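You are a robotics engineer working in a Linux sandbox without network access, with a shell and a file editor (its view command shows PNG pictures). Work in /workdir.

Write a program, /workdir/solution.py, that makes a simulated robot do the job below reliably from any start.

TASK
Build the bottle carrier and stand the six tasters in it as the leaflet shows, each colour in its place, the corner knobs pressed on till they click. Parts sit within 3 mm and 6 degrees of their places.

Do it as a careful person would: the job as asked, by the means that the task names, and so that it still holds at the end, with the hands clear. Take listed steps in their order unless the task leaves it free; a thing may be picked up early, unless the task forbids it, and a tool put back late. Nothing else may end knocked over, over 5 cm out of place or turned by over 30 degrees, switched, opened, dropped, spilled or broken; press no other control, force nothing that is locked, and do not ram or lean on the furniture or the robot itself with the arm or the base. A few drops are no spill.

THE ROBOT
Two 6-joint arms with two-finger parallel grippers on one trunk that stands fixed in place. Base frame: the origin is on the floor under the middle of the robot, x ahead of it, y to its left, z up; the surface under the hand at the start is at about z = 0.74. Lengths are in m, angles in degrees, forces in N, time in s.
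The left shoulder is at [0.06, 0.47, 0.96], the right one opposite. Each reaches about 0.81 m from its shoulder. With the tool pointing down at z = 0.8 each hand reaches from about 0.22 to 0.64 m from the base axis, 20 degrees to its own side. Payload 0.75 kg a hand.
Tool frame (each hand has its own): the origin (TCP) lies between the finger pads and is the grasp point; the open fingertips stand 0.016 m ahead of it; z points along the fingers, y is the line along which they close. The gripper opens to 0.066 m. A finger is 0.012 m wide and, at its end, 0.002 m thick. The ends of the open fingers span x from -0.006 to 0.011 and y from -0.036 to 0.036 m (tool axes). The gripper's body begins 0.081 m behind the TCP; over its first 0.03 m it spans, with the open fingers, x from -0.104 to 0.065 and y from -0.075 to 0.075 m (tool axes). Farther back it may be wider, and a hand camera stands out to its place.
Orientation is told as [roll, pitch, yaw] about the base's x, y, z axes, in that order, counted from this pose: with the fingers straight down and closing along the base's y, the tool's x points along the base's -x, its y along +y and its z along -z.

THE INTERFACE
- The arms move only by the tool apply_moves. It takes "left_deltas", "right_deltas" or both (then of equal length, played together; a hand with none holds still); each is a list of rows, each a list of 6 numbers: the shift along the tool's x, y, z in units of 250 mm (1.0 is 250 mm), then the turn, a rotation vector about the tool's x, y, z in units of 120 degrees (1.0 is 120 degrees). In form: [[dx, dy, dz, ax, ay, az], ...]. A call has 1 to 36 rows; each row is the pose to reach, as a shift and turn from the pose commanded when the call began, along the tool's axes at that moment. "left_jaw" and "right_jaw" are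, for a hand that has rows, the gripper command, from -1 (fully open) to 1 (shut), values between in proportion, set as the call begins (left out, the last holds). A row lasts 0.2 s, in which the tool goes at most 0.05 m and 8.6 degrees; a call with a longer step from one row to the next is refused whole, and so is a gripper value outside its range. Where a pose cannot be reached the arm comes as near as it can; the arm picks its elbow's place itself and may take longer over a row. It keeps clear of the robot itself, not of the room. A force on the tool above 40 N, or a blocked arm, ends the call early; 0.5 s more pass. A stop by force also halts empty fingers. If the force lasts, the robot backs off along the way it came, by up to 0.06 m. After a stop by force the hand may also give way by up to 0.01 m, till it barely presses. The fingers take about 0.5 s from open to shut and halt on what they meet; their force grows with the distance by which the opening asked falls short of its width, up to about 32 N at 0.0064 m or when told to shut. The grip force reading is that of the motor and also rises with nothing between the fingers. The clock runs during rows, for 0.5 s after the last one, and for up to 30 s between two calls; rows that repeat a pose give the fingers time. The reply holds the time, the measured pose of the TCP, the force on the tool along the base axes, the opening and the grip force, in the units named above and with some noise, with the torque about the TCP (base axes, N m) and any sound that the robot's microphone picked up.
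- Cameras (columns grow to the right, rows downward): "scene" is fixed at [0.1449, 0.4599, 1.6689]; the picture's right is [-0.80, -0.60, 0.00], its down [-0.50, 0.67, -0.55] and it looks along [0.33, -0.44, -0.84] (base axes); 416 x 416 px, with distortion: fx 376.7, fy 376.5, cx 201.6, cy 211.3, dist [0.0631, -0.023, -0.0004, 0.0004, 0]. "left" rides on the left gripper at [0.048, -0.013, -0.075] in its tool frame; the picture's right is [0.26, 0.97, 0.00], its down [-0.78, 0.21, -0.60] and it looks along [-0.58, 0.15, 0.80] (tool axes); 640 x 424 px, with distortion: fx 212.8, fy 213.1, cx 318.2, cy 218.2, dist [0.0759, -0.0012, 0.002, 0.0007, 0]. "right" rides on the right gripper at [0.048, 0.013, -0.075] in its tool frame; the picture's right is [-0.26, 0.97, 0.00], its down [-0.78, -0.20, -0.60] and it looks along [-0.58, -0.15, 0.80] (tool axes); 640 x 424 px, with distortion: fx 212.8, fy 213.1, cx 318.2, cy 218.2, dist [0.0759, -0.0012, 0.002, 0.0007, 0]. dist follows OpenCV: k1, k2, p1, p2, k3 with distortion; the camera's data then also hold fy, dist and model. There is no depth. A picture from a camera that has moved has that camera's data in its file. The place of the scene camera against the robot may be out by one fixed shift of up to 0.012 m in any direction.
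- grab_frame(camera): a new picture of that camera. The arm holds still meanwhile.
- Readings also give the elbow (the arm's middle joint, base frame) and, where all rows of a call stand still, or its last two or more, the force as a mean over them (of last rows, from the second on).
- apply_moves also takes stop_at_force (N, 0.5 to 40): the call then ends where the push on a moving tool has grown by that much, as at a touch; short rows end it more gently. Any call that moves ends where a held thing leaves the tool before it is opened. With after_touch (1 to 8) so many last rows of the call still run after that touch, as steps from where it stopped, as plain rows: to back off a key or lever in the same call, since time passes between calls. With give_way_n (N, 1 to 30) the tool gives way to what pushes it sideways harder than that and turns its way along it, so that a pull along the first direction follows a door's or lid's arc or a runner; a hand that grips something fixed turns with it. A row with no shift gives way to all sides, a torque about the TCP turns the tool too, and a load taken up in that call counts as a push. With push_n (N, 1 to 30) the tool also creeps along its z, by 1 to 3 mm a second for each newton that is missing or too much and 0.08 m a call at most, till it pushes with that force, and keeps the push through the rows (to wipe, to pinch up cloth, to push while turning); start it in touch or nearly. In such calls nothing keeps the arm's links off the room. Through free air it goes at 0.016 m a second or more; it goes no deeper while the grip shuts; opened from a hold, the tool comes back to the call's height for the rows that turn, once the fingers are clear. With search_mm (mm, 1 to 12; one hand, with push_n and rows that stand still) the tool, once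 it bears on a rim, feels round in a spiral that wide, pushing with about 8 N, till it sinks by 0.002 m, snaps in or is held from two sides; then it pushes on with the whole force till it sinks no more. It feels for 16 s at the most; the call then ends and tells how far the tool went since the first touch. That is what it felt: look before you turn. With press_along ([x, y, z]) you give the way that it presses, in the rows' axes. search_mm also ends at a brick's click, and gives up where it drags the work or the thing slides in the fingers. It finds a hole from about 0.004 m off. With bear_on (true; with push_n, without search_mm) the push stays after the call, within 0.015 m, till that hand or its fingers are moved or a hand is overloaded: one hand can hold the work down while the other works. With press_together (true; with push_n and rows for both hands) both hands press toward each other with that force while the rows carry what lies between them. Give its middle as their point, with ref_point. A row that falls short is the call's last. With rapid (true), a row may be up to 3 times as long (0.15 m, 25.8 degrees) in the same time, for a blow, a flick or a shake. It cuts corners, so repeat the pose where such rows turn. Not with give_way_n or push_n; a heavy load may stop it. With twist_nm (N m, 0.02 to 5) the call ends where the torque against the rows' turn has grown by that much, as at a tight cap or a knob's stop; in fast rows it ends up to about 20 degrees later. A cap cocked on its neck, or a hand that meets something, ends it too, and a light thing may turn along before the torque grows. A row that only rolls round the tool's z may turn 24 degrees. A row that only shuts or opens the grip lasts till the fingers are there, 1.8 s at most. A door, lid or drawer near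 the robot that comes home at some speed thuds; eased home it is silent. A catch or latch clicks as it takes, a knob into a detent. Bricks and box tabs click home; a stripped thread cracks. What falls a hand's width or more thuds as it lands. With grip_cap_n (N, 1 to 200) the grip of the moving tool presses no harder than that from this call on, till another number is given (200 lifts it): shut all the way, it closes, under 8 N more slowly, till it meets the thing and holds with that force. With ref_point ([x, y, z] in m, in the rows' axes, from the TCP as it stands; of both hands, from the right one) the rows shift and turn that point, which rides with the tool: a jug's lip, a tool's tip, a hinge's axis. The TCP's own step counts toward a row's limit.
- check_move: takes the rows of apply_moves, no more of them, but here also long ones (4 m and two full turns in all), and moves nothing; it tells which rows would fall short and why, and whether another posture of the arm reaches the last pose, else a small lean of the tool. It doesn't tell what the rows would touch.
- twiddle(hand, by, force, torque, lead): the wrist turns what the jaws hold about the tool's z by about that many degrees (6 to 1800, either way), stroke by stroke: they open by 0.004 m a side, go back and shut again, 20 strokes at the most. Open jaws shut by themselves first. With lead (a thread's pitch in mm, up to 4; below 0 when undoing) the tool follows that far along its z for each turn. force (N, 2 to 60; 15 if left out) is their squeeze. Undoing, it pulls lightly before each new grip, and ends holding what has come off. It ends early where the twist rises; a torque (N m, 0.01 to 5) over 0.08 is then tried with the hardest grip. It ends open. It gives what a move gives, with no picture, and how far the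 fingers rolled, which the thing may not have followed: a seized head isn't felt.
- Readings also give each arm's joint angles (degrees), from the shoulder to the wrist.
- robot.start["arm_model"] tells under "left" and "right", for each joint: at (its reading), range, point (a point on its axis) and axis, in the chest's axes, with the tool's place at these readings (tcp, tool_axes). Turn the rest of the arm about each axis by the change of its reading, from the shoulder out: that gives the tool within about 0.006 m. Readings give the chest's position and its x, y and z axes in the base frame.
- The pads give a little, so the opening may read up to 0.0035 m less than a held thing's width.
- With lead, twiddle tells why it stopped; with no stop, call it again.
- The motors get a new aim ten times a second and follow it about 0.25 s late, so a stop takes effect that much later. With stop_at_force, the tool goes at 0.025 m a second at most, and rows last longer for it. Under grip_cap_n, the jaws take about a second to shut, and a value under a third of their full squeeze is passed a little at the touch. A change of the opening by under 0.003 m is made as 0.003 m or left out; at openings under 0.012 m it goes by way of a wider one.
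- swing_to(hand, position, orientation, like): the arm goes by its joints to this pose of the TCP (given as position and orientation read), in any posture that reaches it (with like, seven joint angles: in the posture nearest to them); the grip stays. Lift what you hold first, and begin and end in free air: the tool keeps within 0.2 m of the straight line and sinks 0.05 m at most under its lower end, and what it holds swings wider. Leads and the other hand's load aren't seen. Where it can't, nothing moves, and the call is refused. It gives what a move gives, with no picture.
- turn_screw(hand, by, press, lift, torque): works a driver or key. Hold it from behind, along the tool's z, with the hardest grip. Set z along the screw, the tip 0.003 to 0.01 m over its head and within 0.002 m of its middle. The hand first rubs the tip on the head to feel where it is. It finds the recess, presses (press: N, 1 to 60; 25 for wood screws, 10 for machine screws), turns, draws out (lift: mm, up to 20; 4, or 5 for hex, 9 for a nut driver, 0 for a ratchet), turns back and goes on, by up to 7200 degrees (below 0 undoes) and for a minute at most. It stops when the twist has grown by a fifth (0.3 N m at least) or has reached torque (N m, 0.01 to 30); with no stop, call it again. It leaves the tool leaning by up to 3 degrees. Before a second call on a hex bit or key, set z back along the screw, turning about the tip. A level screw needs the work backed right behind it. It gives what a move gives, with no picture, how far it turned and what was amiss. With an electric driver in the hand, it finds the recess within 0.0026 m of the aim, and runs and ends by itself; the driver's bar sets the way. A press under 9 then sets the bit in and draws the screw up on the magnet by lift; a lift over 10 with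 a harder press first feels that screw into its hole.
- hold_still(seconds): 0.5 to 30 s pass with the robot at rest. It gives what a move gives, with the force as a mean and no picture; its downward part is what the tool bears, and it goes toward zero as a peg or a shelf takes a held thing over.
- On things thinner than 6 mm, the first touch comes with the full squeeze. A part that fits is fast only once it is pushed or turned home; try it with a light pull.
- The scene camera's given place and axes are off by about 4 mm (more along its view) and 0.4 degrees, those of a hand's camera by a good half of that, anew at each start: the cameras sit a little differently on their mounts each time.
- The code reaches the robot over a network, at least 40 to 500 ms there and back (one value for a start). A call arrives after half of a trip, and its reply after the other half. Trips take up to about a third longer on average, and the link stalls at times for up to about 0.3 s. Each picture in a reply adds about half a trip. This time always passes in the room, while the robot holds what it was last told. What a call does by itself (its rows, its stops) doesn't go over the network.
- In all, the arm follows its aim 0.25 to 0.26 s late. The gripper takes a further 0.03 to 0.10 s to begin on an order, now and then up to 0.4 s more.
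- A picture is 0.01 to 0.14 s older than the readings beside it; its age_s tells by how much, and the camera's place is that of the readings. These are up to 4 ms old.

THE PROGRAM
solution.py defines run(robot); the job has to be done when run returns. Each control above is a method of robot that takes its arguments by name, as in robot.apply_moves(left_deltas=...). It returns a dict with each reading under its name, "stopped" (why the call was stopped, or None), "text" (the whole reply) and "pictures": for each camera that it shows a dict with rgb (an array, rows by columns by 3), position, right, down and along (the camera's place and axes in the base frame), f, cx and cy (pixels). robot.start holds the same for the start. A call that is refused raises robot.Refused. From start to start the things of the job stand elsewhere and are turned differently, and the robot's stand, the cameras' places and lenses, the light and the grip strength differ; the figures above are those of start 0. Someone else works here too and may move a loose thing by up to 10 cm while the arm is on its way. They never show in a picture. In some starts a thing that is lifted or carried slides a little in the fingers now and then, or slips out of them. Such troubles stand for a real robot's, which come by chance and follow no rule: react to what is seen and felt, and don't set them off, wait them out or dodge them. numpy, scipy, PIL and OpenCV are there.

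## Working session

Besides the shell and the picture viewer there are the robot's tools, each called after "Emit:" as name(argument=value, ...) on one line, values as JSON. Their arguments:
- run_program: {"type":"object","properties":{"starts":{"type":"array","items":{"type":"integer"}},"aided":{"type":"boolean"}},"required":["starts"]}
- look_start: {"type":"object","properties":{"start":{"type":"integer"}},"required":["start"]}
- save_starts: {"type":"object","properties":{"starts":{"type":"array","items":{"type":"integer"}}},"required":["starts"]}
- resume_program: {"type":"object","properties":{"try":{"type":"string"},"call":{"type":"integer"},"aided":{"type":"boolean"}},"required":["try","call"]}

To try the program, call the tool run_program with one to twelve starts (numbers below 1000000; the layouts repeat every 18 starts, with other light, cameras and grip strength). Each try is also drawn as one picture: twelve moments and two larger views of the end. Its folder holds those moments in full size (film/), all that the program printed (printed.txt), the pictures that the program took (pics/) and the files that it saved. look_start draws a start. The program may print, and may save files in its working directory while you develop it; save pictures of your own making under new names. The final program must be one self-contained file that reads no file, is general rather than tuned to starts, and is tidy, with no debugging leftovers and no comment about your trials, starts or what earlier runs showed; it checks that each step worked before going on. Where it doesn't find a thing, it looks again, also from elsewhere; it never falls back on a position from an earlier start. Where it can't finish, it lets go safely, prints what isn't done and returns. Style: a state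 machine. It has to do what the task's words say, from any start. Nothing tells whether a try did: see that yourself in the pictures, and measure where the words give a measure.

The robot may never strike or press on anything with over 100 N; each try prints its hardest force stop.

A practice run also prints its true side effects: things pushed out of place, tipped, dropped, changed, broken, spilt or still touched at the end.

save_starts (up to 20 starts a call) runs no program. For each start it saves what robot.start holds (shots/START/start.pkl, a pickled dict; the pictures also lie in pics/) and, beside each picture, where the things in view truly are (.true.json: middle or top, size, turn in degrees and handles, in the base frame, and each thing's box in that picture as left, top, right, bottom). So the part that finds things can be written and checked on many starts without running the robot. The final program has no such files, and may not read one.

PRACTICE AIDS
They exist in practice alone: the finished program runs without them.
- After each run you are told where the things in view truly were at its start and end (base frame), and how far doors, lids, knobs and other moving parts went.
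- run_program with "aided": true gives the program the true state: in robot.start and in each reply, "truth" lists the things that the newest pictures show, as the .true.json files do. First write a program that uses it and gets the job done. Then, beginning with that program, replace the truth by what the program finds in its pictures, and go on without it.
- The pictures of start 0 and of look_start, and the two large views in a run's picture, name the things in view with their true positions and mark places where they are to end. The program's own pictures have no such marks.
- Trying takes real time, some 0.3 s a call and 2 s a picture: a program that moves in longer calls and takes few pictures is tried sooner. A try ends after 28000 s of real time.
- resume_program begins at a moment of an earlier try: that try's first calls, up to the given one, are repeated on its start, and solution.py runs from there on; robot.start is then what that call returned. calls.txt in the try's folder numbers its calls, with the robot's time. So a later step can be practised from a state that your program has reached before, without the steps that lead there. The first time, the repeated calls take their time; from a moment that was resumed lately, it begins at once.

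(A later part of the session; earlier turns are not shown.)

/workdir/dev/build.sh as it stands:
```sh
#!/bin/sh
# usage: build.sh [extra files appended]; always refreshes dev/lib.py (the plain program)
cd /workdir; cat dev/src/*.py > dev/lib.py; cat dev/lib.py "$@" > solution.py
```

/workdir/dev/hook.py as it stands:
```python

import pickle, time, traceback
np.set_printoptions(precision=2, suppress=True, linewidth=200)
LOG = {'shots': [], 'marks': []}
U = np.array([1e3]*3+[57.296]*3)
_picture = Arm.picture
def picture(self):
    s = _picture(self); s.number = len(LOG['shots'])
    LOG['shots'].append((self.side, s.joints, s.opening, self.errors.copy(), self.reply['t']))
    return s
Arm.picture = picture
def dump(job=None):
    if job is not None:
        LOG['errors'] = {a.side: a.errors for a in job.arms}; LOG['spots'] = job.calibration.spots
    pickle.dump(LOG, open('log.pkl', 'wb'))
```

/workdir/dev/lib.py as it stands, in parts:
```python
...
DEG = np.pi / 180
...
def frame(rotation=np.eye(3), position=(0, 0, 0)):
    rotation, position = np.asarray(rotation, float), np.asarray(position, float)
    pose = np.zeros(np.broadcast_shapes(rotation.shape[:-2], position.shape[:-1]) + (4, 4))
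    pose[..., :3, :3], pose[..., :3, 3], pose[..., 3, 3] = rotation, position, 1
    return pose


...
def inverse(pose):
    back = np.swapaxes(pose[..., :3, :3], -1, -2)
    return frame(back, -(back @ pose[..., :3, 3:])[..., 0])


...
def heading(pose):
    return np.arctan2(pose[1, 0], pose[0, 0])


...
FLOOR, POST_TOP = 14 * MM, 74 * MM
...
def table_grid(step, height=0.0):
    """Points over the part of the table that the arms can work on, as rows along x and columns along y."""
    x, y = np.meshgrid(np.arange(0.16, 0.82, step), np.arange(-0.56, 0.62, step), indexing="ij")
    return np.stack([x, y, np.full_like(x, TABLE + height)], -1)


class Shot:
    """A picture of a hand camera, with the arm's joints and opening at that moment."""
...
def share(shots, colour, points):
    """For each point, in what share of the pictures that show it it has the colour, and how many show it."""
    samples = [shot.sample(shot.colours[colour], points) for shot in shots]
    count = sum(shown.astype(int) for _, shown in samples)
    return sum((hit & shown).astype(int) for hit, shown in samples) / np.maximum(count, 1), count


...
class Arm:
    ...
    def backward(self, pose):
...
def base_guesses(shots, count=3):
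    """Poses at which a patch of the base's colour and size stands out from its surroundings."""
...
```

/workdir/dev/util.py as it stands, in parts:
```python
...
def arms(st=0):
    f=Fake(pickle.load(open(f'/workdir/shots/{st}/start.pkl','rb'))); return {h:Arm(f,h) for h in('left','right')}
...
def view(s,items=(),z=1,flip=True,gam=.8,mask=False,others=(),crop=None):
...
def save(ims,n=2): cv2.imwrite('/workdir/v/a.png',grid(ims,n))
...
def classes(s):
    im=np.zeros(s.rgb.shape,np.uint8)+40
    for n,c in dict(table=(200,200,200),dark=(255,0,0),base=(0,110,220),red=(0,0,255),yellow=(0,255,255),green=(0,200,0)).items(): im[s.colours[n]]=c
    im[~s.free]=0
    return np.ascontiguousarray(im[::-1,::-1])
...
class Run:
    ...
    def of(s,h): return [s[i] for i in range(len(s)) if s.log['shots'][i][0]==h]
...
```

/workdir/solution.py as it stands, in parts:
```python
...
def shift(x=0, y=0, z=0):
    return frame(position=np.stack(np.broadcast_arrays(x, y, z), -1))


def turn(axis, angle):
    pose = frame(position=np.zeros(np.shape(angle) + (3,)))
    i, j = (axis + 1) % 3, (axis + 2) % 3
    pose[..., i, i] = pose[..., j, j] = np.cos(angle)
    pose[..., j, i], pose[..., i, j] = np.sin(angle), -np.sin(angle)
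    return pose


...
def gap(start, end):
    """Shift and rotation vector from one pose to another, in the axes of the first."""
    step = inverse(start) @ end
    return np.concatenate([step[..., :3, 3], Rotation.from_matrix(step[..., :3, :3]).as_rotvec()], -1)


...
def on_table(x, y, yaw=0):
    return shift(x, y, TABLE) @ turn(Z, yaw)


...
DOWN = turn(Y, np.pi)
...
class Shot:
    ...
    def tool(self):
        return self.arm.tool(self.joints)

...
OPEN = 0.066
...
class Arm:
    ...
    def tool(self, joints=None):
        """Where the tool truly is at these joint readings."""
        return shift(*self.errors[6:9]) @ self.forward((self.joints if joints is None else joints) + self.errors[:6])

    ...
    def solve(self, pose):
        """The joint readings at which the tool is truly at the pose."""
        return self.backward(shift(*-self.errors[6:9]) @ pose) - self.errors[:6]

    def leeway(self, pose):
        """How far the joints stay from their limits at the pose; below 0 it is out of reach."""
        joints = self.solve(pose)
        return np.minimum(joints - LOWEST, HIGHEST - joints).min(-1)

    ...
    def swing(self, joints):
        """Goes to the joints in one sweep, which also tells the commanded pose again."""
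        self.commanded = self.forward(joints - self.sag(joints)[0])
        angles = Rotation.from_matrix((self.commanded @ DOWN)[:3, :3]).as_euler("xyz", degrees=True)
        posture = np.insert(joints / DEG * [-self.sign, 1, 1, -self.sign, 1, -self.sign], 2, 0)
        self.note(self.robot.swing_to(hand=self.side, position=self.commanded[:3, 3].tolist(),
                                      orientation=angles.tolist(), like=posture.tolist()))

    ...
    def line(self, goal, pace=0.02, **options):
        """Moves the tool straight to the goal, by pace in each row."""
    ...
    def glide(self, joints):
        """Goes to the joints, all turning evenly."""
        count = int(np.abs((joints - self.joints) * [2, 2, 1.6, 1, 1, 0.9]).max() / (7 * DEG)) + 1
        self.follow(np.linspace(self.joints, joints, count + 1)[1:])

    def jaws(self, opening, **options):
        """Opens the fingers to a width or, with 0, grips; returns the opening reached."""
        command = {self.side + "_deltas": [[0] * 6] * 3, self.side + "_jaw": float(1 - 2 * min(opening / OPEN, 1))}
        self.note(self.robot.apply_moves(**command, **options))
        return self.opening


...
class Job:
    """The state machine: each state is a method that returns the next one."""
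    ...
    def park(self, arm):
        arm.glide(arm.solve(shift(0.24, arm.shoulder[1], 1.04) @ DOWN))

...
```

Emit:
run_program(starts=[10,11,12,13,14,15,16,17], aided=true)

```text
start 10: the program ran to its end; ended at 152 s after 59 calls; force stops 0; side effects: none; picture: runs/017_start10/film.png
truly, at the start (base frame, m): carrier base middle [0.425, 0.036, 0.782], turned -24.0 degrees; side slat middle [0.29, 0.326, 0.765], turned -89.0 degrees; side slat middle [0.326, 0.327, 0.765], turned -89.0 degrees; side slat middle [0.362, 0.328, 0.765], turned -89.0 degrees; side slat middle [0.398, 0.329, 0.765], turned -89.0 degrees; long divider middle [0.434, 0.329, 0.772], turned -89.0 degrees; short divider middle [0.47, 0.33, 0.772], turned -89.0 degrees; short divider middle [0.506, 0.331, 0.772], turned -89.0 degrees; end board middle [0.542, 0.332, 0.78], turned -89.0 degrees; end board middle [0.578, 0.332, 0.78], turned -89.0 degrees; berry taster bottle middle [0.616, -0.24, 0.788], turned -12.0 degrees; ginger taster bottle middle [0.436, -0.35, 0.798], turned -79.0 degrees; lime taster bottle middle [0.51, -0.312, 0.798], turned 138.0 degrees; lime taster bottle middle [0.427, -0.245, 0.798], turned 92.0 degrees; ginger taster bottle middle [0.563, -0.39, 0.798], turned -55.0 degrees; berry taster bottle middle [0.306, -0.264, 0.788], turned 178.0 degrees
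truly, at the end (base frame, m): carrier base middle [0.425, 0.036, 0.782], turned -24.0 degrees; side slat middle [0.29, 0.326, 0.765], turned -89.0 degrees; side slat middle [0.326, 0.327, 0.765], turned -89.0 degrees; side slat middle [0.362, 0.328, 0.765], turned -89.0 degrees; side slat middle [0.398, 0.329, 0.765], turned -89.0 degrees; long divider middle [0.434, 0.329, 0.772], turned -89.0 degrees; short divider middle [0.47, 0.33, 0.772], turned -89.0 degrees; short divider middle [0.506, 0.331, 0.772], turned -89.0 degrees; end board middle [0.542, 0.332, 0.78], turned -89.0 degrees; end board middle [0.578, 0.332, 0.78], turned -89.0 degrees; berry taster bottle middle [0.616, -0.24, 0.788], turned -12.0 degrees; ginger taster bottle middle [0.436, -0.35, 0.798], turned -79.0 degrees; lime taster bottle middle [0.51, -0.312, 0.798], turned 138.0 degrees; lime taster bottle middle [0.427, -0.245, 0.798], turned 92.0 degrees; ginger taster bottle middle [0.563, -0.39, 0.798], turned -55.0 degrees; berry taster bottle middle [0.306, -0.264, 0.788], turned 178.0 degrees
[11, 13] 3.7 [[433.91  30.44 155.28]]

start 11: the program ran to its end; ended at 135 s after 58 calls; force stops 0; side effects: none; picture: runs/017_start11/film.png
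truly, at the start (base frame, m): carrier base middle [0.567, -0.012, 0.782], turned -31.0 degrees; side slat middle [0.368, 0.345, 0.765], turned -94.0 degrees; side slat middle [0.404, 0.342, 0.765], turned -94.0 degrees; side slat middle [0.439, 0.34, 0.765], turned -94.0 degrees; side slat middle [0.475, 0.337, 0.765], turned -94.0 degrees; long divider middle [0.511, 0.335, 0.772], turned -94.0 degrees; short divider middle [0.547, 0.332, 0.772], turned -94.0 degrees; short divider middle [0.583, 0.33, 0.772], turned -94.0 degrees; end board middle [0.619, 0.327, 0.78], turned -94.0 degrees; end board middle [0.655, 0.324, 0.78], turned -94.0 degrees; berry taster bottle middle [0.677, -0.318, 0.788], turned -71.0 degrees; ginger taster bottle middle [0.519, -0.292, 0.798], turned -110.0 degrees; lime taster bottle middle [0.607, -0.276, 0.798], turned -166.0 degrees; lime taster bottle middle [0.541, -0.205, 0.798], turned -56.0 degrees; ginger taster bottle middle [0.437, -0.163, 0.798], turned 9.0 degrees; berry taster bottle middle [0.358, -0.315, 0.788], turned 86.0 degrees
truly, at the end (base frame, m): carrier base middle [0.567, -0.012, 0.782], turned -31.0 degrees; side slat middle [0.368, 0.345, 0.765], turned -94.0 degrees; side slat middle [0.404, 0.342, 0.765], turned -94.0 degrees; side slat middle [0.439, 0.34, 0.765], turned -94.0 degrees; side slat middle [0.475, 0.337, 0.765], turned -94.0 degrees; long divider middle [0.511, 0.335, 0.772], turned -94.0 degrees; short divider middle [0.547, 0.332, 0.772], turned -94.0 degrees; short divider middle [0.583, 0.33, 0.772], turned -94.0 degrees; end board middle [0.619, 0.327, 0.78], turned -94.0 degrees; end board middle [0.655, 0.324, 0.78], turned -94.0 degrees; berry taster bottle middle [0.677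, -0.318, 0.788], turned -71.0 degrees; ginger taster bottle middle [0.519, -0.292, 0.798], turned -110.0 degrees; lime taster bottle middle [0.607, -0.276, 0.798], turned -166.0 degrees; lime taster bottle middle [0.541, -0.205, 0.798], turned -56.0 degrees; ginger taster bottle middle [0.437, -0.163, 0.798], turned 9.0 degrees; berry taster bottle middle [0.358, -0.315, 0.788], turned 86.0 degrees
[11, 14] 3.6 [[570.09  -6.51 149.7 ]]

start 12: the program crashed; ended at 30 s after 14 calls; force stops 0; side effects: none; picture: runs/017_start12/film.png
truly, at the start (base frame, m): carrier base middle [0.479, 0.083, 0.782], turned 66.0 degrees; side slat middle [0.394, 0.339, 0.765], turned -87.0 degrees; side slat middle [0.43, 0.341, 0.765], turned -87.0 degrees; side slat middle [0.466, 0.343, 0.765], turned -87.0 degrees; side slat middle [0.502, 0.344, 0.765], turned -87.0 degrees; long divider middle [0.538, 0.346, 0.772], turned -87.0 degrees; short divider middle [0.574, 0.348, 0.772], turned -87.0 degrees; short divider middle [0.61, 0.35, 0.772], turned -87.0 degrees; end board middle [0.646, 0.352, 0.78], turned -87.0 degrees; end board middle [0.682, 0.354, 0.78], turned -87.0 degrees; berry taster bottle middle [0.408, -0.107, 0.788], turned -49.0 degrees; ginger taster bottle middle [0.523, -0.307, 0.798], turned 154.0 degrees; lime taster bottle middle [0.715, -0.306, 0.788], turned -165.0 degrees; lime taster bottle middle [0.56, -0.181, 0.798], turned -176.0 degrees; ginger taster bottle middle [0.647, -0.215, 0.798], turned 97.0 degrees; berry taster bottle middle [0.394, -0.186, 0.788], turned -169.0 degrees
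truly, at the end (base frame, m): carrier base middle [0.479, 0.083, 0.782], turned 66.0 degrees; side slat middle [0.394, 0.339, 0.765], turned -87.0 degrees; side slat middle [0.43, 0.341, 0.765], turned -87.0 degrees; side slat middle [0.466, 0.343, 0.765], turned -87.0 degrees; side slat middle [0.502, 0.344, 0.765], turned -87.0 degrees; long divider middle [0.538, 0.346, 0.772], turned -87.0 degrees; short divider middle [0.574, 0.348, 0.772], turned -87.0 degrees; short divider middle [0.61, 0.35, 0.772], turned -87.0 degrees; end board middle [0.646, 0.352, 0.78], turned -87.0 degrees; end board middle [0.682, 0.354, 0.78], turned -87.0 degrees; berry taster bottle middle [0.408, -0.107, 0.788], turned -49.0 degrees; ginger taster bottle middle [0.523, -0.307, 0.798], turned 154.0 degrees; lime taster bottle middle [0.715, -0.306, 0.788], turned -165.0 degrees; lime taster bottle middle [0.56, -0.181, 0.798], turned -176.0 degrees; ginger taster bottle middle [0.647, -0.215, 0.798], turned 97.0 degrees; berry taster bottle middle [0.394, -0.186, 0.788], turned -169.0 degrees
 line 769, in start
    self.shots[arm] = shots + self.gauge(arm, shots)
                              ~~~~~~~~~~^^^^^^^^^^^^
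  File "solution.py", line 758, in gauge
    calibration.update()
    ~~~~~~~~~~~~~~~~~~^^
  File "solution.py", line 649, in update
    if worst.max() > 12:
       ~~~~~~~~~^^
    return umr_maximum(a, axis, None, out, keepdims, initial, where)
ValueError: zero-size array to reduction operation maximum which has no identity

Traceback (most recent call last):
  File "solution.py", line 792, in run
    print([sum(s.arm is a for s in C.sightings) for a in job.arms],np.linalg.norm(m[:6*len(C.sightings)].reshape(-1,6),axis=1).max().round(1),np.array(C.spots)*[1e3,1e3,57.3])
                                                                   ~~~~~~~~~~~~~~~~~~~~~~~~~~~~~~~~~~~~~~~~~~~~~~~~~~~~~~~~~~~~~~~^^
ValueError: zero-size array to reduction operation maximum which has no identity

start 13: the program ran to its end; ended at 151 s after 59 calls; force stops 0; side effects: none; picture: runs/017_start13/film.png
truly, at the start (base frame, m): carrier base middle [0.409, 0.088, 0.782], turned 20.0 degrees; side slat middle [0.317, 0.32, 0.765], turned -85.0 degrees; side slat middle [0.353, 0.323, 0.765], turned -85.0 degrees; side slat middle [0.389, 0.326, 0.765], turned -85.0 degrees; side slat middle [0.425, 0.33, 0.765], turned -85.0 degrees; long divider middle [0.46, 0.333, 0.772], turned -85.0 degrees; short divider middle [0.496, 0.336, 0.772], turned -85.0 degrees; short divider middle [0.532, 0.339, 0.772], turned -85.0 degrees; end board middle [0.568, 0.343, 0.78], turned -85.0 degrees; end board middle [0.604, 0.346, 0.78], turned -85.0 degrees; berry taster bottle middle [0.641, -0.066, 0.78], turned 74.0 degrees; ginger taster bottle middle [0.661, -0.236, 0.762], turned -86.0 degrees; lime taster bottle middle [0.474, -0.156, 0.798], turned 28.0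 degrees; lime taster bottle middle [0.517, -0.057, 0.798], turned -14.0 degrees; ginger taster bottle middle [0.283, -0.194, 0.788], turned -79.0 degrees; berry taster bottle middle [0.302, -0.26, 0.788], turned 172.0 degrees
truly, at the end (base frame, m): carrier base middle [0.409, 0.088, 0.782], turned 20.0 degrees; side slat middle [0.317, 0.32, 0.765], turned -85.0 degrees; side slat middle [0.353, 0.323, 0.765], turned -85.0 degrees; side slat middle [0.389, 0.326, 0.765], turned -85.0 degrees; side slat middle [0.425, 0.33, 0.765], turned -85.0 degrees; long divider middle [0.46, 0.333, 0.772], turned -85.0 degrees; short divider middle [0.496, 0.336, 0.772], turned -85.0 degrees; short divider middle [0.532, 0.339, 0.772], turned -85.0 degrees; end board middle [0.568, 0.343, 0.78], turned -85.0 degrees; end board middle [0.604, 0.346, 0.78], turned -85.0 degrees; berry taster bottle middle [0.641, -0.066, 0.78], turned 74.0 degrees; ginger taster bottle middle [0.661, -0.236, 0.762], turned -86.0 degrees; lime taster bottle middle [0.474, -0.156, 0.798], turned 28.0 degrees; lime taster bottle middle [0.517, -0.057, 0.798], turned -14.0 degrees; ginger taster bottle middle [0.283, -0.194, 0.788], turned -79.0 degrees; berry taster bottle middle [0.302, -0.26, 0.788], turned 172.0 degrees
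[9, 12] 4.5 [[408.2   95.77  21.2 ]]

start 14: the program ran to its end; ended at 136 s after 58 calls; force stops 0; side effects: none; picture: runs/017_start14/film.png
truly, at the start (base frame, m): carrier base middle [0.45, 0.026, 0.782], turned 68.0 degrees; side slat middle [0.301, 0.32, 0.765], turned -87.0 degrees; side slat middle [0.337, 0.322, 0.765], turned -87.0 degrees; side slat middle [0.373, 0.324, 0.765], turned -87.0 degrees; side slat middle [0.409, 0.326, 0.765], turned -87.0 degrees; long divider middle [0.445, 0.328, 0.772], turned -87.0 degrees; short divider middle [0.481, 0.33, 0.772], turned -87.0 degrees; short divider middle [0.517, 0.332, 0.772], turned -87.0 degrees; end board middle [0.553, 0.334, 0.78], turned -87.0 degrees; end board middle [0.589, 0.336, 0.78], turned -87.0 degrees; berry taster bottle middle [0.29, -0.114, 0.762], turned -128.0 degrees; ginger taster bottle middle [0.292, -0.373, 0.788], turned 59.0 degrees; lime taster bottle middle [0.692, -0.28, 0.762], turned -90.0 degrees; lime taster bottle middle [0.418, -0.231, 0.798], turned 130.0 degrees; ginger taster bottle middle [0.538, -0.342, 0.798], turned -34.0 degrees; berry taster bottle middle [0.276, -0.208, 0.762], turned 93.0 degrees
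truly, at the end (base frame, m): carrier base middle [0.45, 0.026, 0.782], turned 68.0 degrees; side slat middle [0.301, 0.32, 0.765], turned -87.0 degrees; side slat middle [0.337, 0.322, 0.765], turned -87.0 degrees; side slat middle [0.373, 0.324, 0.765], turned -87.0 degrees; side slat middle [0.409, 0.326, 0.765], turned -87.0 degrees; long divider middle [0.445, 0.328, 0.772], turned -87.0 degrees; short divider middle [0.481, 0.33, 0.772], turned -87.0 degrees; short divider middle [0.517, 0.332, 0.772], turned -87.0 degrees; end board middle [0.553, 0.334, 0.78], turned -87.0 degrees; end board middle [0.589, 0.336, 0.78], turned -87.0 degrees; berry taster bottle middle [0.29, -0.114, 0.762], turned -128.0 degrees; ginger taster bottle middle [0.292, -0.373, 0.788], turned 59.0 degrees; lime taster bottle middle [0.692, -0.28, 0.762], turned -90.0 degrees; lime taster bottle middle [0.418, -0.231, 0.798], turned 130.0 degrees; ginger taster bottle middle [0.538, -0.342, 0.798], turned -34.0 degrees; berry taster bottle middle [0.276, -0.208, 0.762], turned 93.0 degrees
[11, 11] 4.8 [[450.44  26.71  67.58]]

start 15: the program ran to its end; ended at 149 s after 58 calls; force stops 0; side effects: none; picture: runs/017_start15/film.png
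truly, at the start (base frame, m): carrier base middle [0.503, 0.011, 0.782], turned 66.0 degrees; side slat middle [0.31, 0.246, 0.765], turned -80.0 degrees; side slat middle [0.345, 0.252, 0.765], turned -80.0 degrees; side slat middle [0.381, 0.258, 0.765], turned -80.0 degrees; side slat middle [0.416, 0.264, 0.765], turned -80.0 degrees; long divider middle [0.452, 0.27, 0.772], turned -80.0 degrees; short divider middle [0.487, 0.276, 0.772], turned -80.0 degrees; short divider middle [0.523, 0.282, 0.772], turned -80.0 degrees; end board middle [0.558, 0.288, 0.78], turned -80.0 degrees; end board middle [0.594, 0.294, 0.78], turned -80.0 degrees; berry taster bottle middle [0.342, -0.28, 0.798], turned -50.0 degrees; ginger taster bottle middle [0.619, -0.43, 0.788], turned 101.0 degrees; lime taster bottle middle [0.543, -0.315, 0.798], turned 0.0 degrees; lime taster bottle middle [0.437, -0.248, 0.798], turned -55.0 degrees; ginger taster bottle middle [0.355, -0.12, 0.762], turned 2.0 degrees; berry taster bottle middle [0.47, -0.351, 0.798], turned 21.0 degrees
truly, at the end (base frame, m): carrier base middle [0.503, 0.011, 0.782], turned 66.0 degrees; side slat middle [0.31, 0.246, 0.765], turned -80.0 degrees; side slat middle [0.345, 0.252, 0.765], turned -80.0 degrees; side slat middle [0.381, 0.258, 0.765], turned -80.0 degrees; side slat middle [0.416, 0.264, 0.765], turned -80.0 degrees; long divider middle [0.452, 0.27, 0.772], turned -80.0 degrees; short divider middle [0.487, 0.276, 0.772], turned -80.0 degrees; short divider middle [0.523, 0.282, 0.772], turned -80.0 degrees; end board middle [0.558, 0.288, 0.78], turned -80.0 degrees; end board middle [0.594, 0.294, 0.78], turned -80.0 degrees; berry taster bottle middle [0.342, -0.28, 0.798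], turned -50.0 degrees; ginger taster bottle middle [0.619, -0.43, 0.788], turned 101.0 degrees; lime taster bottle middle [0.543, -0.315, 0.798], turned 0.0 degrees; lime taster bottle middle [0.437, -0.248, 0.798], turned -55.0 degrees; ginger taster bottle middle [0.355, -0.12, 0.762], turned 2.0 degrees; berry taster bottle middle [0.47, -0.351, 0.798], turned 21.0 degrees
[11, 13] 3.8 [[501.46   8.06  65.77]]

start 16: the program ran to its end; ended at 135 s after 58 calls; force stops 0; side effects: none; picture: runs/017_start16/film.png
truly, at the start (base frame, m): carrier base middle [0.523, 0.001, 0.782], turned 68.0 degrees; side slat middle [0.31, 0.325, 0.765], turned -88.0 degrees; side slat middle [0.346, 0.326, 0.765], turned -88.0 degrees; side slat middle [0.382, 0.327, 0.765], turned -88.0 degrees; side slat middle [0.418, 0.328, 0.765], turned -88.0 degrees; long divider middle [0.454, 0.329, 0.772], turned -88.0 degrees; short divider middle [0.49, 0.33, 0.772], turned -88.0 degrees; short divider middle [0.526, 0.331, 0.772], turned -88.0 degrees; end board middle [0.562, 0.332, 0.78], turned -88.0 degrees; end board middle [0.598, 0.333, 0.78], turned -88.0 degrees; berry taster bottle middle [0.444, -0.198, 0.798], turned 92.0 degrees; ginger taster bottle middle [0.364, -0.384, 0.798], turned 154.0 degrees; lime taster bottle middle [0.522, -0.38, 0.798], turned -102.0 degrees; lime taster bottle middle [0.624, -0.277, 0.788], turned 60.0 degrees; ginger taster bottle middle [0.529, -0.172, 0.798], turned 161.0 degrees; berry taster bottle middle [0.463, -0.265, 0.798], turned 0.0 degrees
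truly, at the end (base frame, m): carrier base middle [0.523, 0.001, 0.782], turned 68.0 degrees; side slat middle [0.31, 0.325, 0.765], turned -88.0 degrees; side slat middle [0.346, 0.326, 0.765], turned -88.0 degrees; side slat middle [0.382, 0.327, 0.765], turned -88.0 degrees; side slat middle [0.418, 0.328, 0.765], turned -88.0 degrees; long divider middle [0.454, 0.329, 0.772], turned -88.0 degrees; short divider middle [0.526, 0.331, 0.772], turned -88.0 degrees; end board middle [0.562, 0.332, 0.78], turned -88.0 degrees; end board middle [0.598, 0.333, 0.78], turned -88.0 degrees; berry taster bottle middle [0.444, -0.198, 0.798], turned 92.0 degrees; ginger taster bottle middle [0.364, -0.384, 0.798], turned 154.0 degrees; lime taster bottle middle [0.522, -0.38, 0.798], turned -102.0 degrees; lime taster bottle middle [0.624, -0.277, 0.788], turned 60.0 degrees; ginger taster bottle middle [0.529, -0.172, 0.798], turned 161.0 degrees; berry taster bottle middle [0.463, -0.265, 0.798], turned 0.0 degrees; corner knob middle [0.35, -0.214, 0.758], turned -22.0 degrees
[11, 12] 5.1 [[517.47  -1.05  67.99]]

start 17: the program ran to its end; ended at 130 s after 59 calls; force stops 0; side effects: none; picture: runs/017_start17/film.png
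truly, at the start (base frame, m): carrier base middle [0.49, 0.146, 0.782], turned -134.0 degrees; side slat middle [0.315, 0.374, 0.765], turned -88.0 degrees; side slat middle [0.351, 0.375, 0.765], turned -88.0 degrees; side slat middle [0.387, 0.377, 0.765], turned -88.0 degrees; side slat middle [0.423, 0.378, 0.765], turned -88.0 degrees; long divider middle [0.459, 0.38, 0.772], turned -88.0 degrees; short divider middle [0.495, 0.381, 0.772], turned -88.0 degrees; short divider middle [0.531, 0.382, 0.772], turned -88.0 degrees; end board middle [0.567, 0.384, 0.78], turned -88.0 degrees; end board middle [0.603, 0.385, 0.78], turned -88.0 degrees; berry taster bottle middle [0.535, -0.257, 0.798], turned -56.0 degrees; ginger taster bottle middle [0.461, -0.327, 0.798], turned -25.0 degrees; lime taster bottle middle [0.301, -0.335, 0.788], turned 91.0 degrees; lime taster bottle middle [0.578, -0.108, 0.798], turned -80.0 degrees; ginger taster bottle middle [0.625, -0.287, 0.788], turned -156.0 degrees; berry taster bottle middle [0.258, -0.211, 0.762], turned -88.0 degrees
truly, at the end (base frame, m): carrier base middle [0.49, 0.146, 0.782], turned -134.0 degrees; side slat middle [0.315, 0.374, 0.765], turned -88.0 degrees; side slat middle [0.351, 0.375, 0.765], turned -88.0 degrees; side slat middle [0.387, 0.377, 0.765], turned -88.0 degrees; side slat middle [0.423, 0.378, 0.765], turned -88.0 degrees; long divider middle [0.459, 0.38, 0.772], turned -88.0 degrees; short divider middle [0.495, 0.381, 0.772], turned -88.0 degrees; short divider middle [0.531, 0.382, 0.772], turned -88.0 degrees; end board middle [0.567, 0.384, 0.78], turned -88.0 degrees; end board middle [0.603, 0.385, 0.78], turned -88.0 degrees; berry taster bottle middle [0.535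, -0.257, 0.798], turned -56.0 degrees; ginger taster bottle middle [0.461, -0.327, 0.798], turned -25.0 degrees; lime taster bottle middle [0.301, -0.335, 0.788], turned 91.0 degrees; lime taster bottle middle [0.578, -0.108, 0.798], turned -80.0 degrees; ginger taster bottle middle [0.625, -0.287, 0.788], turned -156.0 degrees; berry taster bottle middle [0.258, -0.211, 0.762], turned -88.0 degrees
[12, 12] 4.5 [[491.   153.57  46.2 ]]
```

```bash
cd /workdir
ls runs/017_start12/pics | head -30; cat dev/plot.py | head -40; python - <<'E'
import cv2,glob,numpy as np
fs=sorted(glob.glob('/workdir/runs/017_start12/pics/*.png'))
fs=[f for f in fs if '/000_' not in f]
ims=[cv2.imread(f)[::-1,::-1] for f in fs]
while len(ims)%3: ims.append(ims[0]*0)
cv2.imwrite('/workdir/v/a.png',np.vstack([np.hstack(ims[i:i+3]) for i in range(0,len(ims),3)]))
E
```

```text
000_left.json
000_left.png
000_right.json
000_right.png
000_scene.json
000_scene.png
005_left.json
005_left.png
007_left.json
007_left.png
010_left.json
010_left.png
013_left.json
013_left.png
015_left.json
015_left.png
018_left.json
018_left.png
import cv2,numpy as np
COL=[(200,0,0),(0,0,220),(0,150,0),(0,140,255),(200,0,200),(120,120,0),(0,0,0),(128,128,128)]
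def plot(series,w=420,h=280,title='',line=True):
    im=np.full((h,w,3),255,np.uint8)
    X=np.concatenate([np.asarray(s[0],float) for s in series]);Y=np.concatenate([np.asarray(s[1],float) for s in series])
    x0,x1,y0,y1=X.min(),X.max()+1e-9,Y.min(),Y.max()+1e-9
    f=lambda x,y:(int(40+(x-x0)/(x1-x0)*(w-50)),int(h-20-(y-y0)/(y1-y0)*(h-40)))
    if y0<0<y1: cv2.line(im,f(x0,0),f(x1,0),(200,200,200))
    for k,(x,y) in enumerate(series):
        p=[f(a,b) for a,b in zip(x,y)]
        for q in p: cv2.circle(im,q,2,COL[k%8],-1)
        if line: cv2.polylines(im,[np.array(p)],False,COL[k%8],1)
    for t,p in ((f'{y1:.3g}',(0,22)),(f'{y0:.3g}',(0,h-22)),(f'{x0:.3g}',(35,h-5)),(f'{x1:.3g}',(w-40,h-5)),(title,(w//3,12))): cv2.putText(im,t,p,0,.4,(0,0,0))
    return im
def grid(ims,n):
    ims=list(ims)
    while len(ims)%n: ims.append(np.zeros_like(ims[0]))
    return np.vstack([np.hstack(ims[i:i+n]) for i in range(0,len(ims),n)])
```

View /workdir/v/a.png

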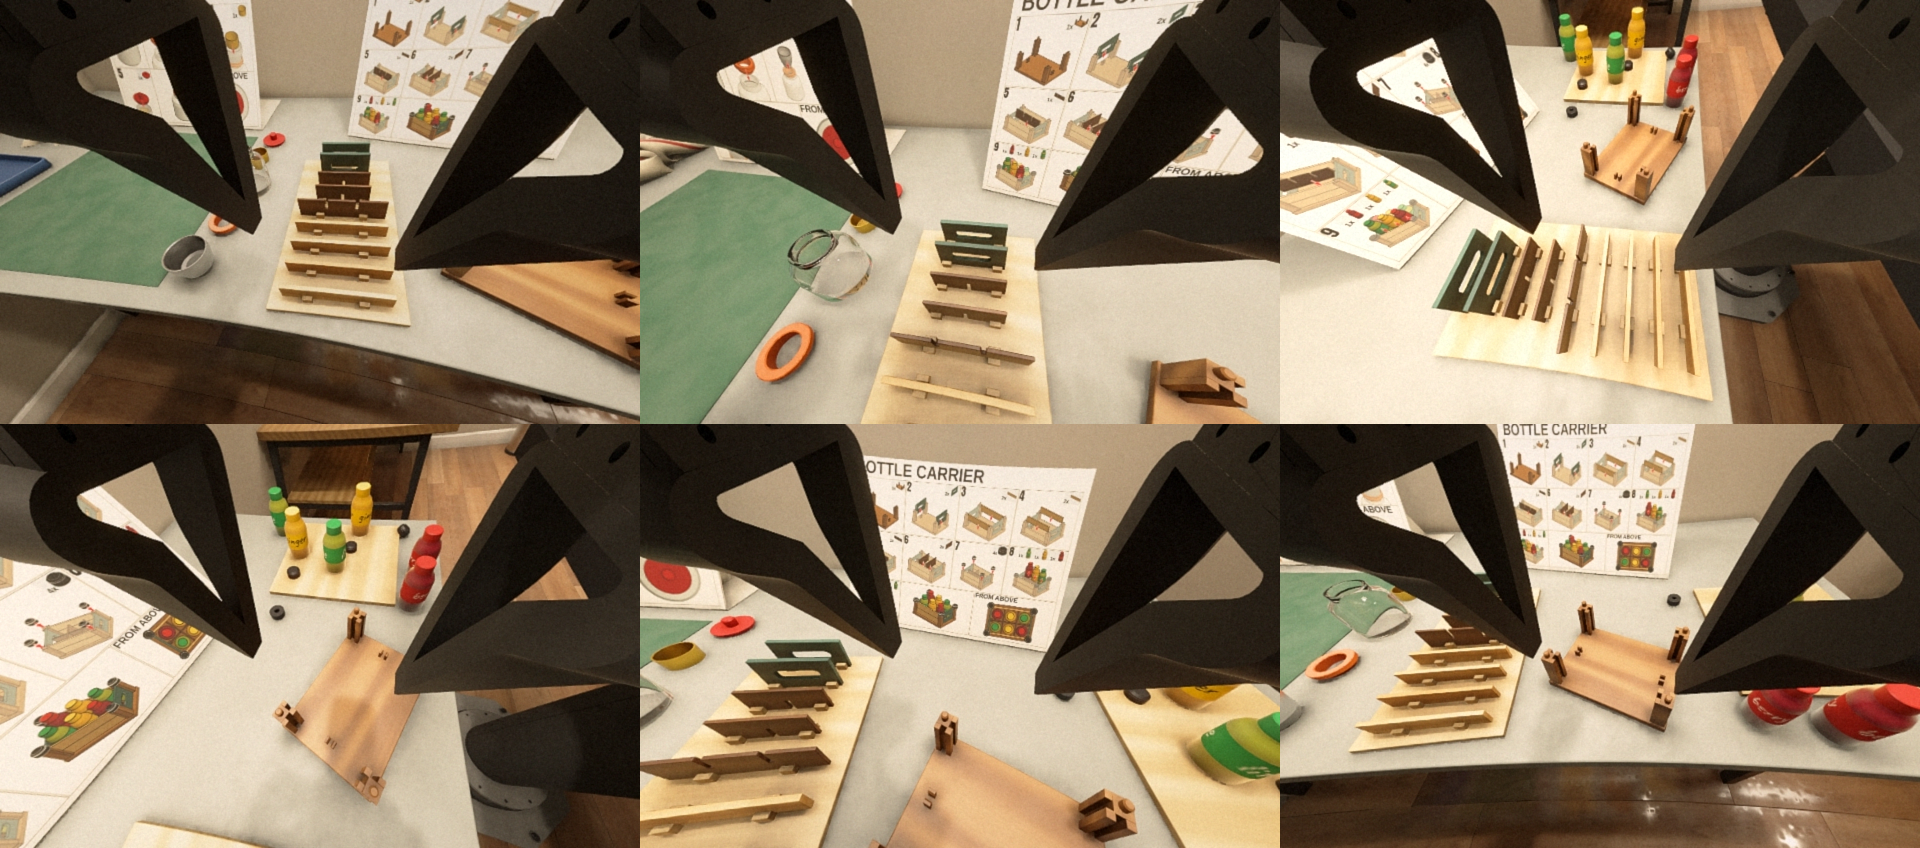

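```bash
cd /workdir && cat >> dev/util.py <<'E'
def raw(f,arm):
    p=json.load(open(f[:-3]+'json')); p['rgb']=np.ascontiguousarray(cv2.imread(f)[...,::-1])
    R=Rotation.from_matrix(np.transpose([p['right'],p['down'],p['along']])).as_matrix()
    return Shot(arm,p,arm.backward(frame(R,p['position'])@inverse(arm.seat)))
SURV={st:(15 if st==5 else 16 if st<10 else 17) for st in range(18)}
E
cat > dev/s1.py <<'E'
from util import *
A=arms(12)
fs=[f for f in sorted(glob.glob('/workdir/runs/017_start12/pics/*.png')) if '/000_' not in f]
S=[raw(f,A['left']) for f in fs]
for g in base_guesses(S): print(g[:2,3],heading(g)/DEG)
c,n=share(S,'base',table_grid(.005,FLOOR))
im=cv2.resize((c*255).astype(np.uint8)[::-1,::-1],None,fx=2.7,fy=2.7,interpolation=0); o=np.zeros((424,640,3),np.uint8); o[:im.shape[0],:im.shape[1]]=im[:424,:640,None]
save([classes(s) for s in S[:5]]+[o],3)
E
python dev/s1.py
```

```text
[ 0.28 -0.49] 0.0
[ 0.28 -0.49] 175.0
[ 0.26 -0.47] 90.0
```

View /workdir/v/a.png

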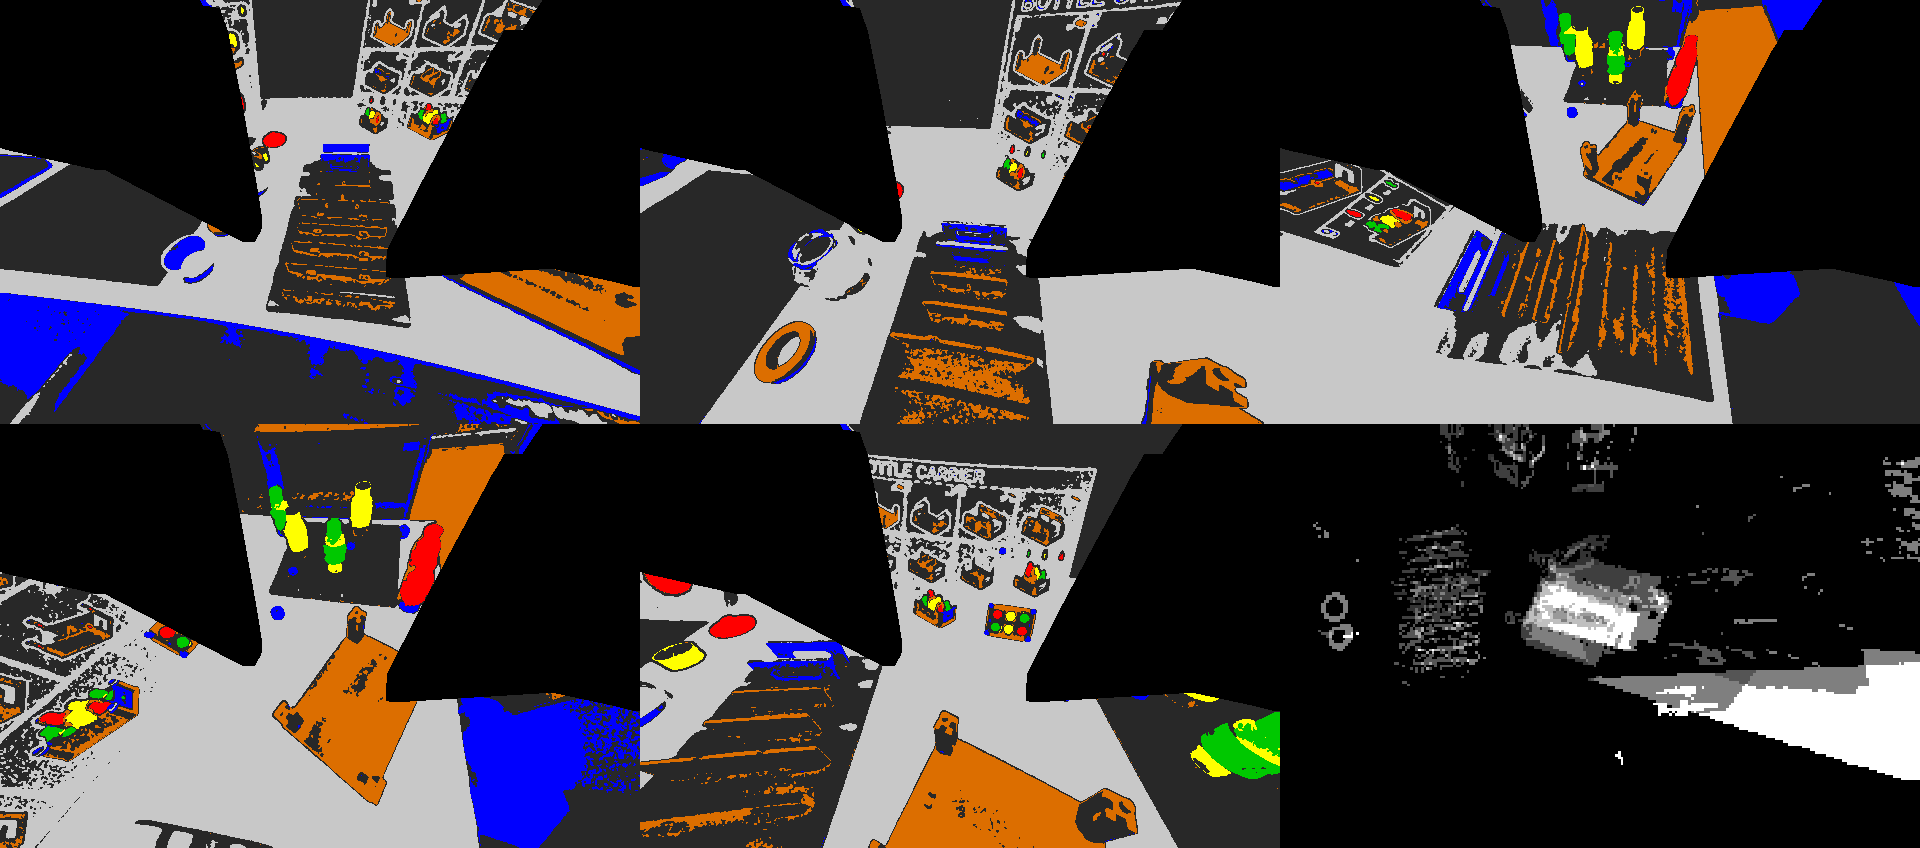

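```bash
cd /workdir && tail -3 runs/017_start11/calls.txt && cat > dev/mk.py <<'E'
# usage: mk.py run start file : builds solution.py with ERR, SPOT of that run + file
import sys,pickle,glob,os
d=[d for d in glob.glob('/workdir/runs/*') if int(d.split('/')[-1][:3])==int(sys.argv[1]) and d.endswith('start'+sys.argv[2])][0]
L=pickle.load(open(d+'/log.pkl','rb'))
open('/workdir/dev/_state.py','w').write('\nERR=%r\nSPOT=%r\n'%({k:v.tolist() for k,v in L['errors'].items()},[list(map(float,s)) for s in L['spots']]))
os.system('/workdir/dev/build.sh dev/hook.py dev/_state.py '+sys.argv[3])
E
cat > dev/x_drag.py <<'E'
def run(robot):
    job=Job(robot)
    for a in job.arms: a.errors=np.array(ERR[a.side]); a.swing(a.joints)
    B=on_table(*SPOT[-1]); a=job.left
    best=None
    for i,j,k,t in product((-1,1),(-1,1),range(4),(0,10,20,30,-10,-20,-30)):
        g=shift(i*.0807,j*.0542,.066)@turn(Z,k*np.pi/2)@turn(Y,t*DEG)@DOWN
        goal=on_table(.42,.07,heading(B)-25*DEG)
        l=min(a.leeway(B@g),a.leeway(shift(z=.05)@B@g),a.leeway(goal@g))
        if l>3*DEG and (best is None or abs(t)<best[0]): best=abs(t),g,goal,(i,j,k,t)
    _,g,goal,w=best; print(w)
    a.jaws(.045)
    a.glide(a.solve(shift(z=.05)@B@g)); a.picture()
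    a.line(B@g,pace=.01); a.picture()
    print(a.jaws(0)); a.picture()
    a.line(goal@g,pace=.01); print(gap(goal@g,a.tool())*U,a.reply['left_wrist_force'],a.opening,goal[:2,3],heading(goal)/DEG); a.picture()
    a.jaws(.045); a.line(shift(z=.07)@goal@g); a.picture()
    a.jaws(OPEN); job.park(a)
    dump()
E
python dev/mk.py 17 11 dev/x_drag.py
```

```text
56 126.7 s apply_moves
57 126.9 s grab_frame
58 134.6 s apply_moves
```

Emit:
resume_program(try="runs/017_start11", call=58, aided=true)

```text
start 11: the program ran to its end; ended at 163 s after 16 calls; force stops 0; side effects: none; picture: runs/018_start11/film.png
truly, at the start (base frame, m): carrier base middle [0.567, -0.012, 0.782], turned -31.0 degrees; side slat middle [0.368, 0.345, 0.765], turned -94.0 degrees; side slat middle [0.404, 0.342, 0.765], turned -94.0 degrees; side slat middle [0.439, 0.34, 0.765], turned -94.0 degrees; side slat middle [0.475, 0.337, 0.765], turned -94.0 degrees; long divider middle [0.511, 0.335, 0.772], turned -94.0 degrees; short divider middle [0.547, 0.332, 0.772], turned -94.0 degrees; short divider middle [0.583, 0.33, 0.772], turned -94.0 degrees; end board middle [0.619, 0.327, 0.78], turned -94.0 degrees; end board middle [0.655, 0.324, 0.78], turned -94.0 degrees; berry taster bottle middle [0.677, -0.318, 0.788], turned -71.0 degrees; ginger taster bottle middle [0.519, -0.292, 0.798], turned -110.0 degrees; lime taster bottle middle [0.607, -0.276, 0.798], turned -166.0 degrees; lime taster bottle middle [0.541, -0.205, 0.798], turned -56.0 degrees; ginger taster bottle middle [0.437, -0.163, 0.798], turned 9.0 degrees; berry taster bottle middle [0.358, -0.315, 0.788], turned 86.0 degrees
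truly, at the end (base frame, m): carrier base middle [0.42, 0.066, 0.782], turned -55.0 degrees; side slat middle [0.368, 0.345, 0.765], turned -94.0 degrees; side slat middle [0.404, 0.342, 0.765], turned -94.0 degrees; side slat middle [0.439, 0.34, 0.765], turned -94.0 degrees; side slat middle [0.475, 0.337, 0.765], turned -94.0 degrees; long divider middle [0.511, 0.335, 0.772], turned -94.0 degrees; short divider middle [0.547, 0.332, 0.772], turned -94.0 degrees; short divider middle [0.583, 0.33, 0.772], turned -94.0 degrees; end board middle [0.619, 0.327, 0.78], turned -94.0 degrees; end board middle [0.655, 0.324, 0.78], turned -94.0 degrees; berry taster bottle middle [0.677, -0.318, 0.788], turned -71.0 degrees; ginger taster bottle middle [0.519, -0.292, 0.798], turned -110.0 degrees; lime taster bottle middle [0.607, -0.276, 0.798], turned -166.0 degrees; lime taster bottle middle [0.541, -0.205, 0.798], turned -56.0 degrees; ginger taster bottle middle [0.437, -0.163, 0.798], turned 9.0 degrees; berry taster bottle middle [0.358, -0.315, 0.788], turned 86.0 degrees
(1, -1, 2, -10)
0.0196
[-0.08  1.56  1.96 -0.18 -0.05 -0.51] [3.8, -5.2, -0.1] 0.0196 [0.42 0.07] 124.69160967447255
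```

```bash
cd /workdir
cat > dev/s2.py <<'E'
from util import *
st=int(sys.argv[1]); R=Run(SURV[st],st); S=R.of('right')
save([view(s) for s in S[:9]],3)
E
python dev/s2.py 3
```

```text
(no output)
```

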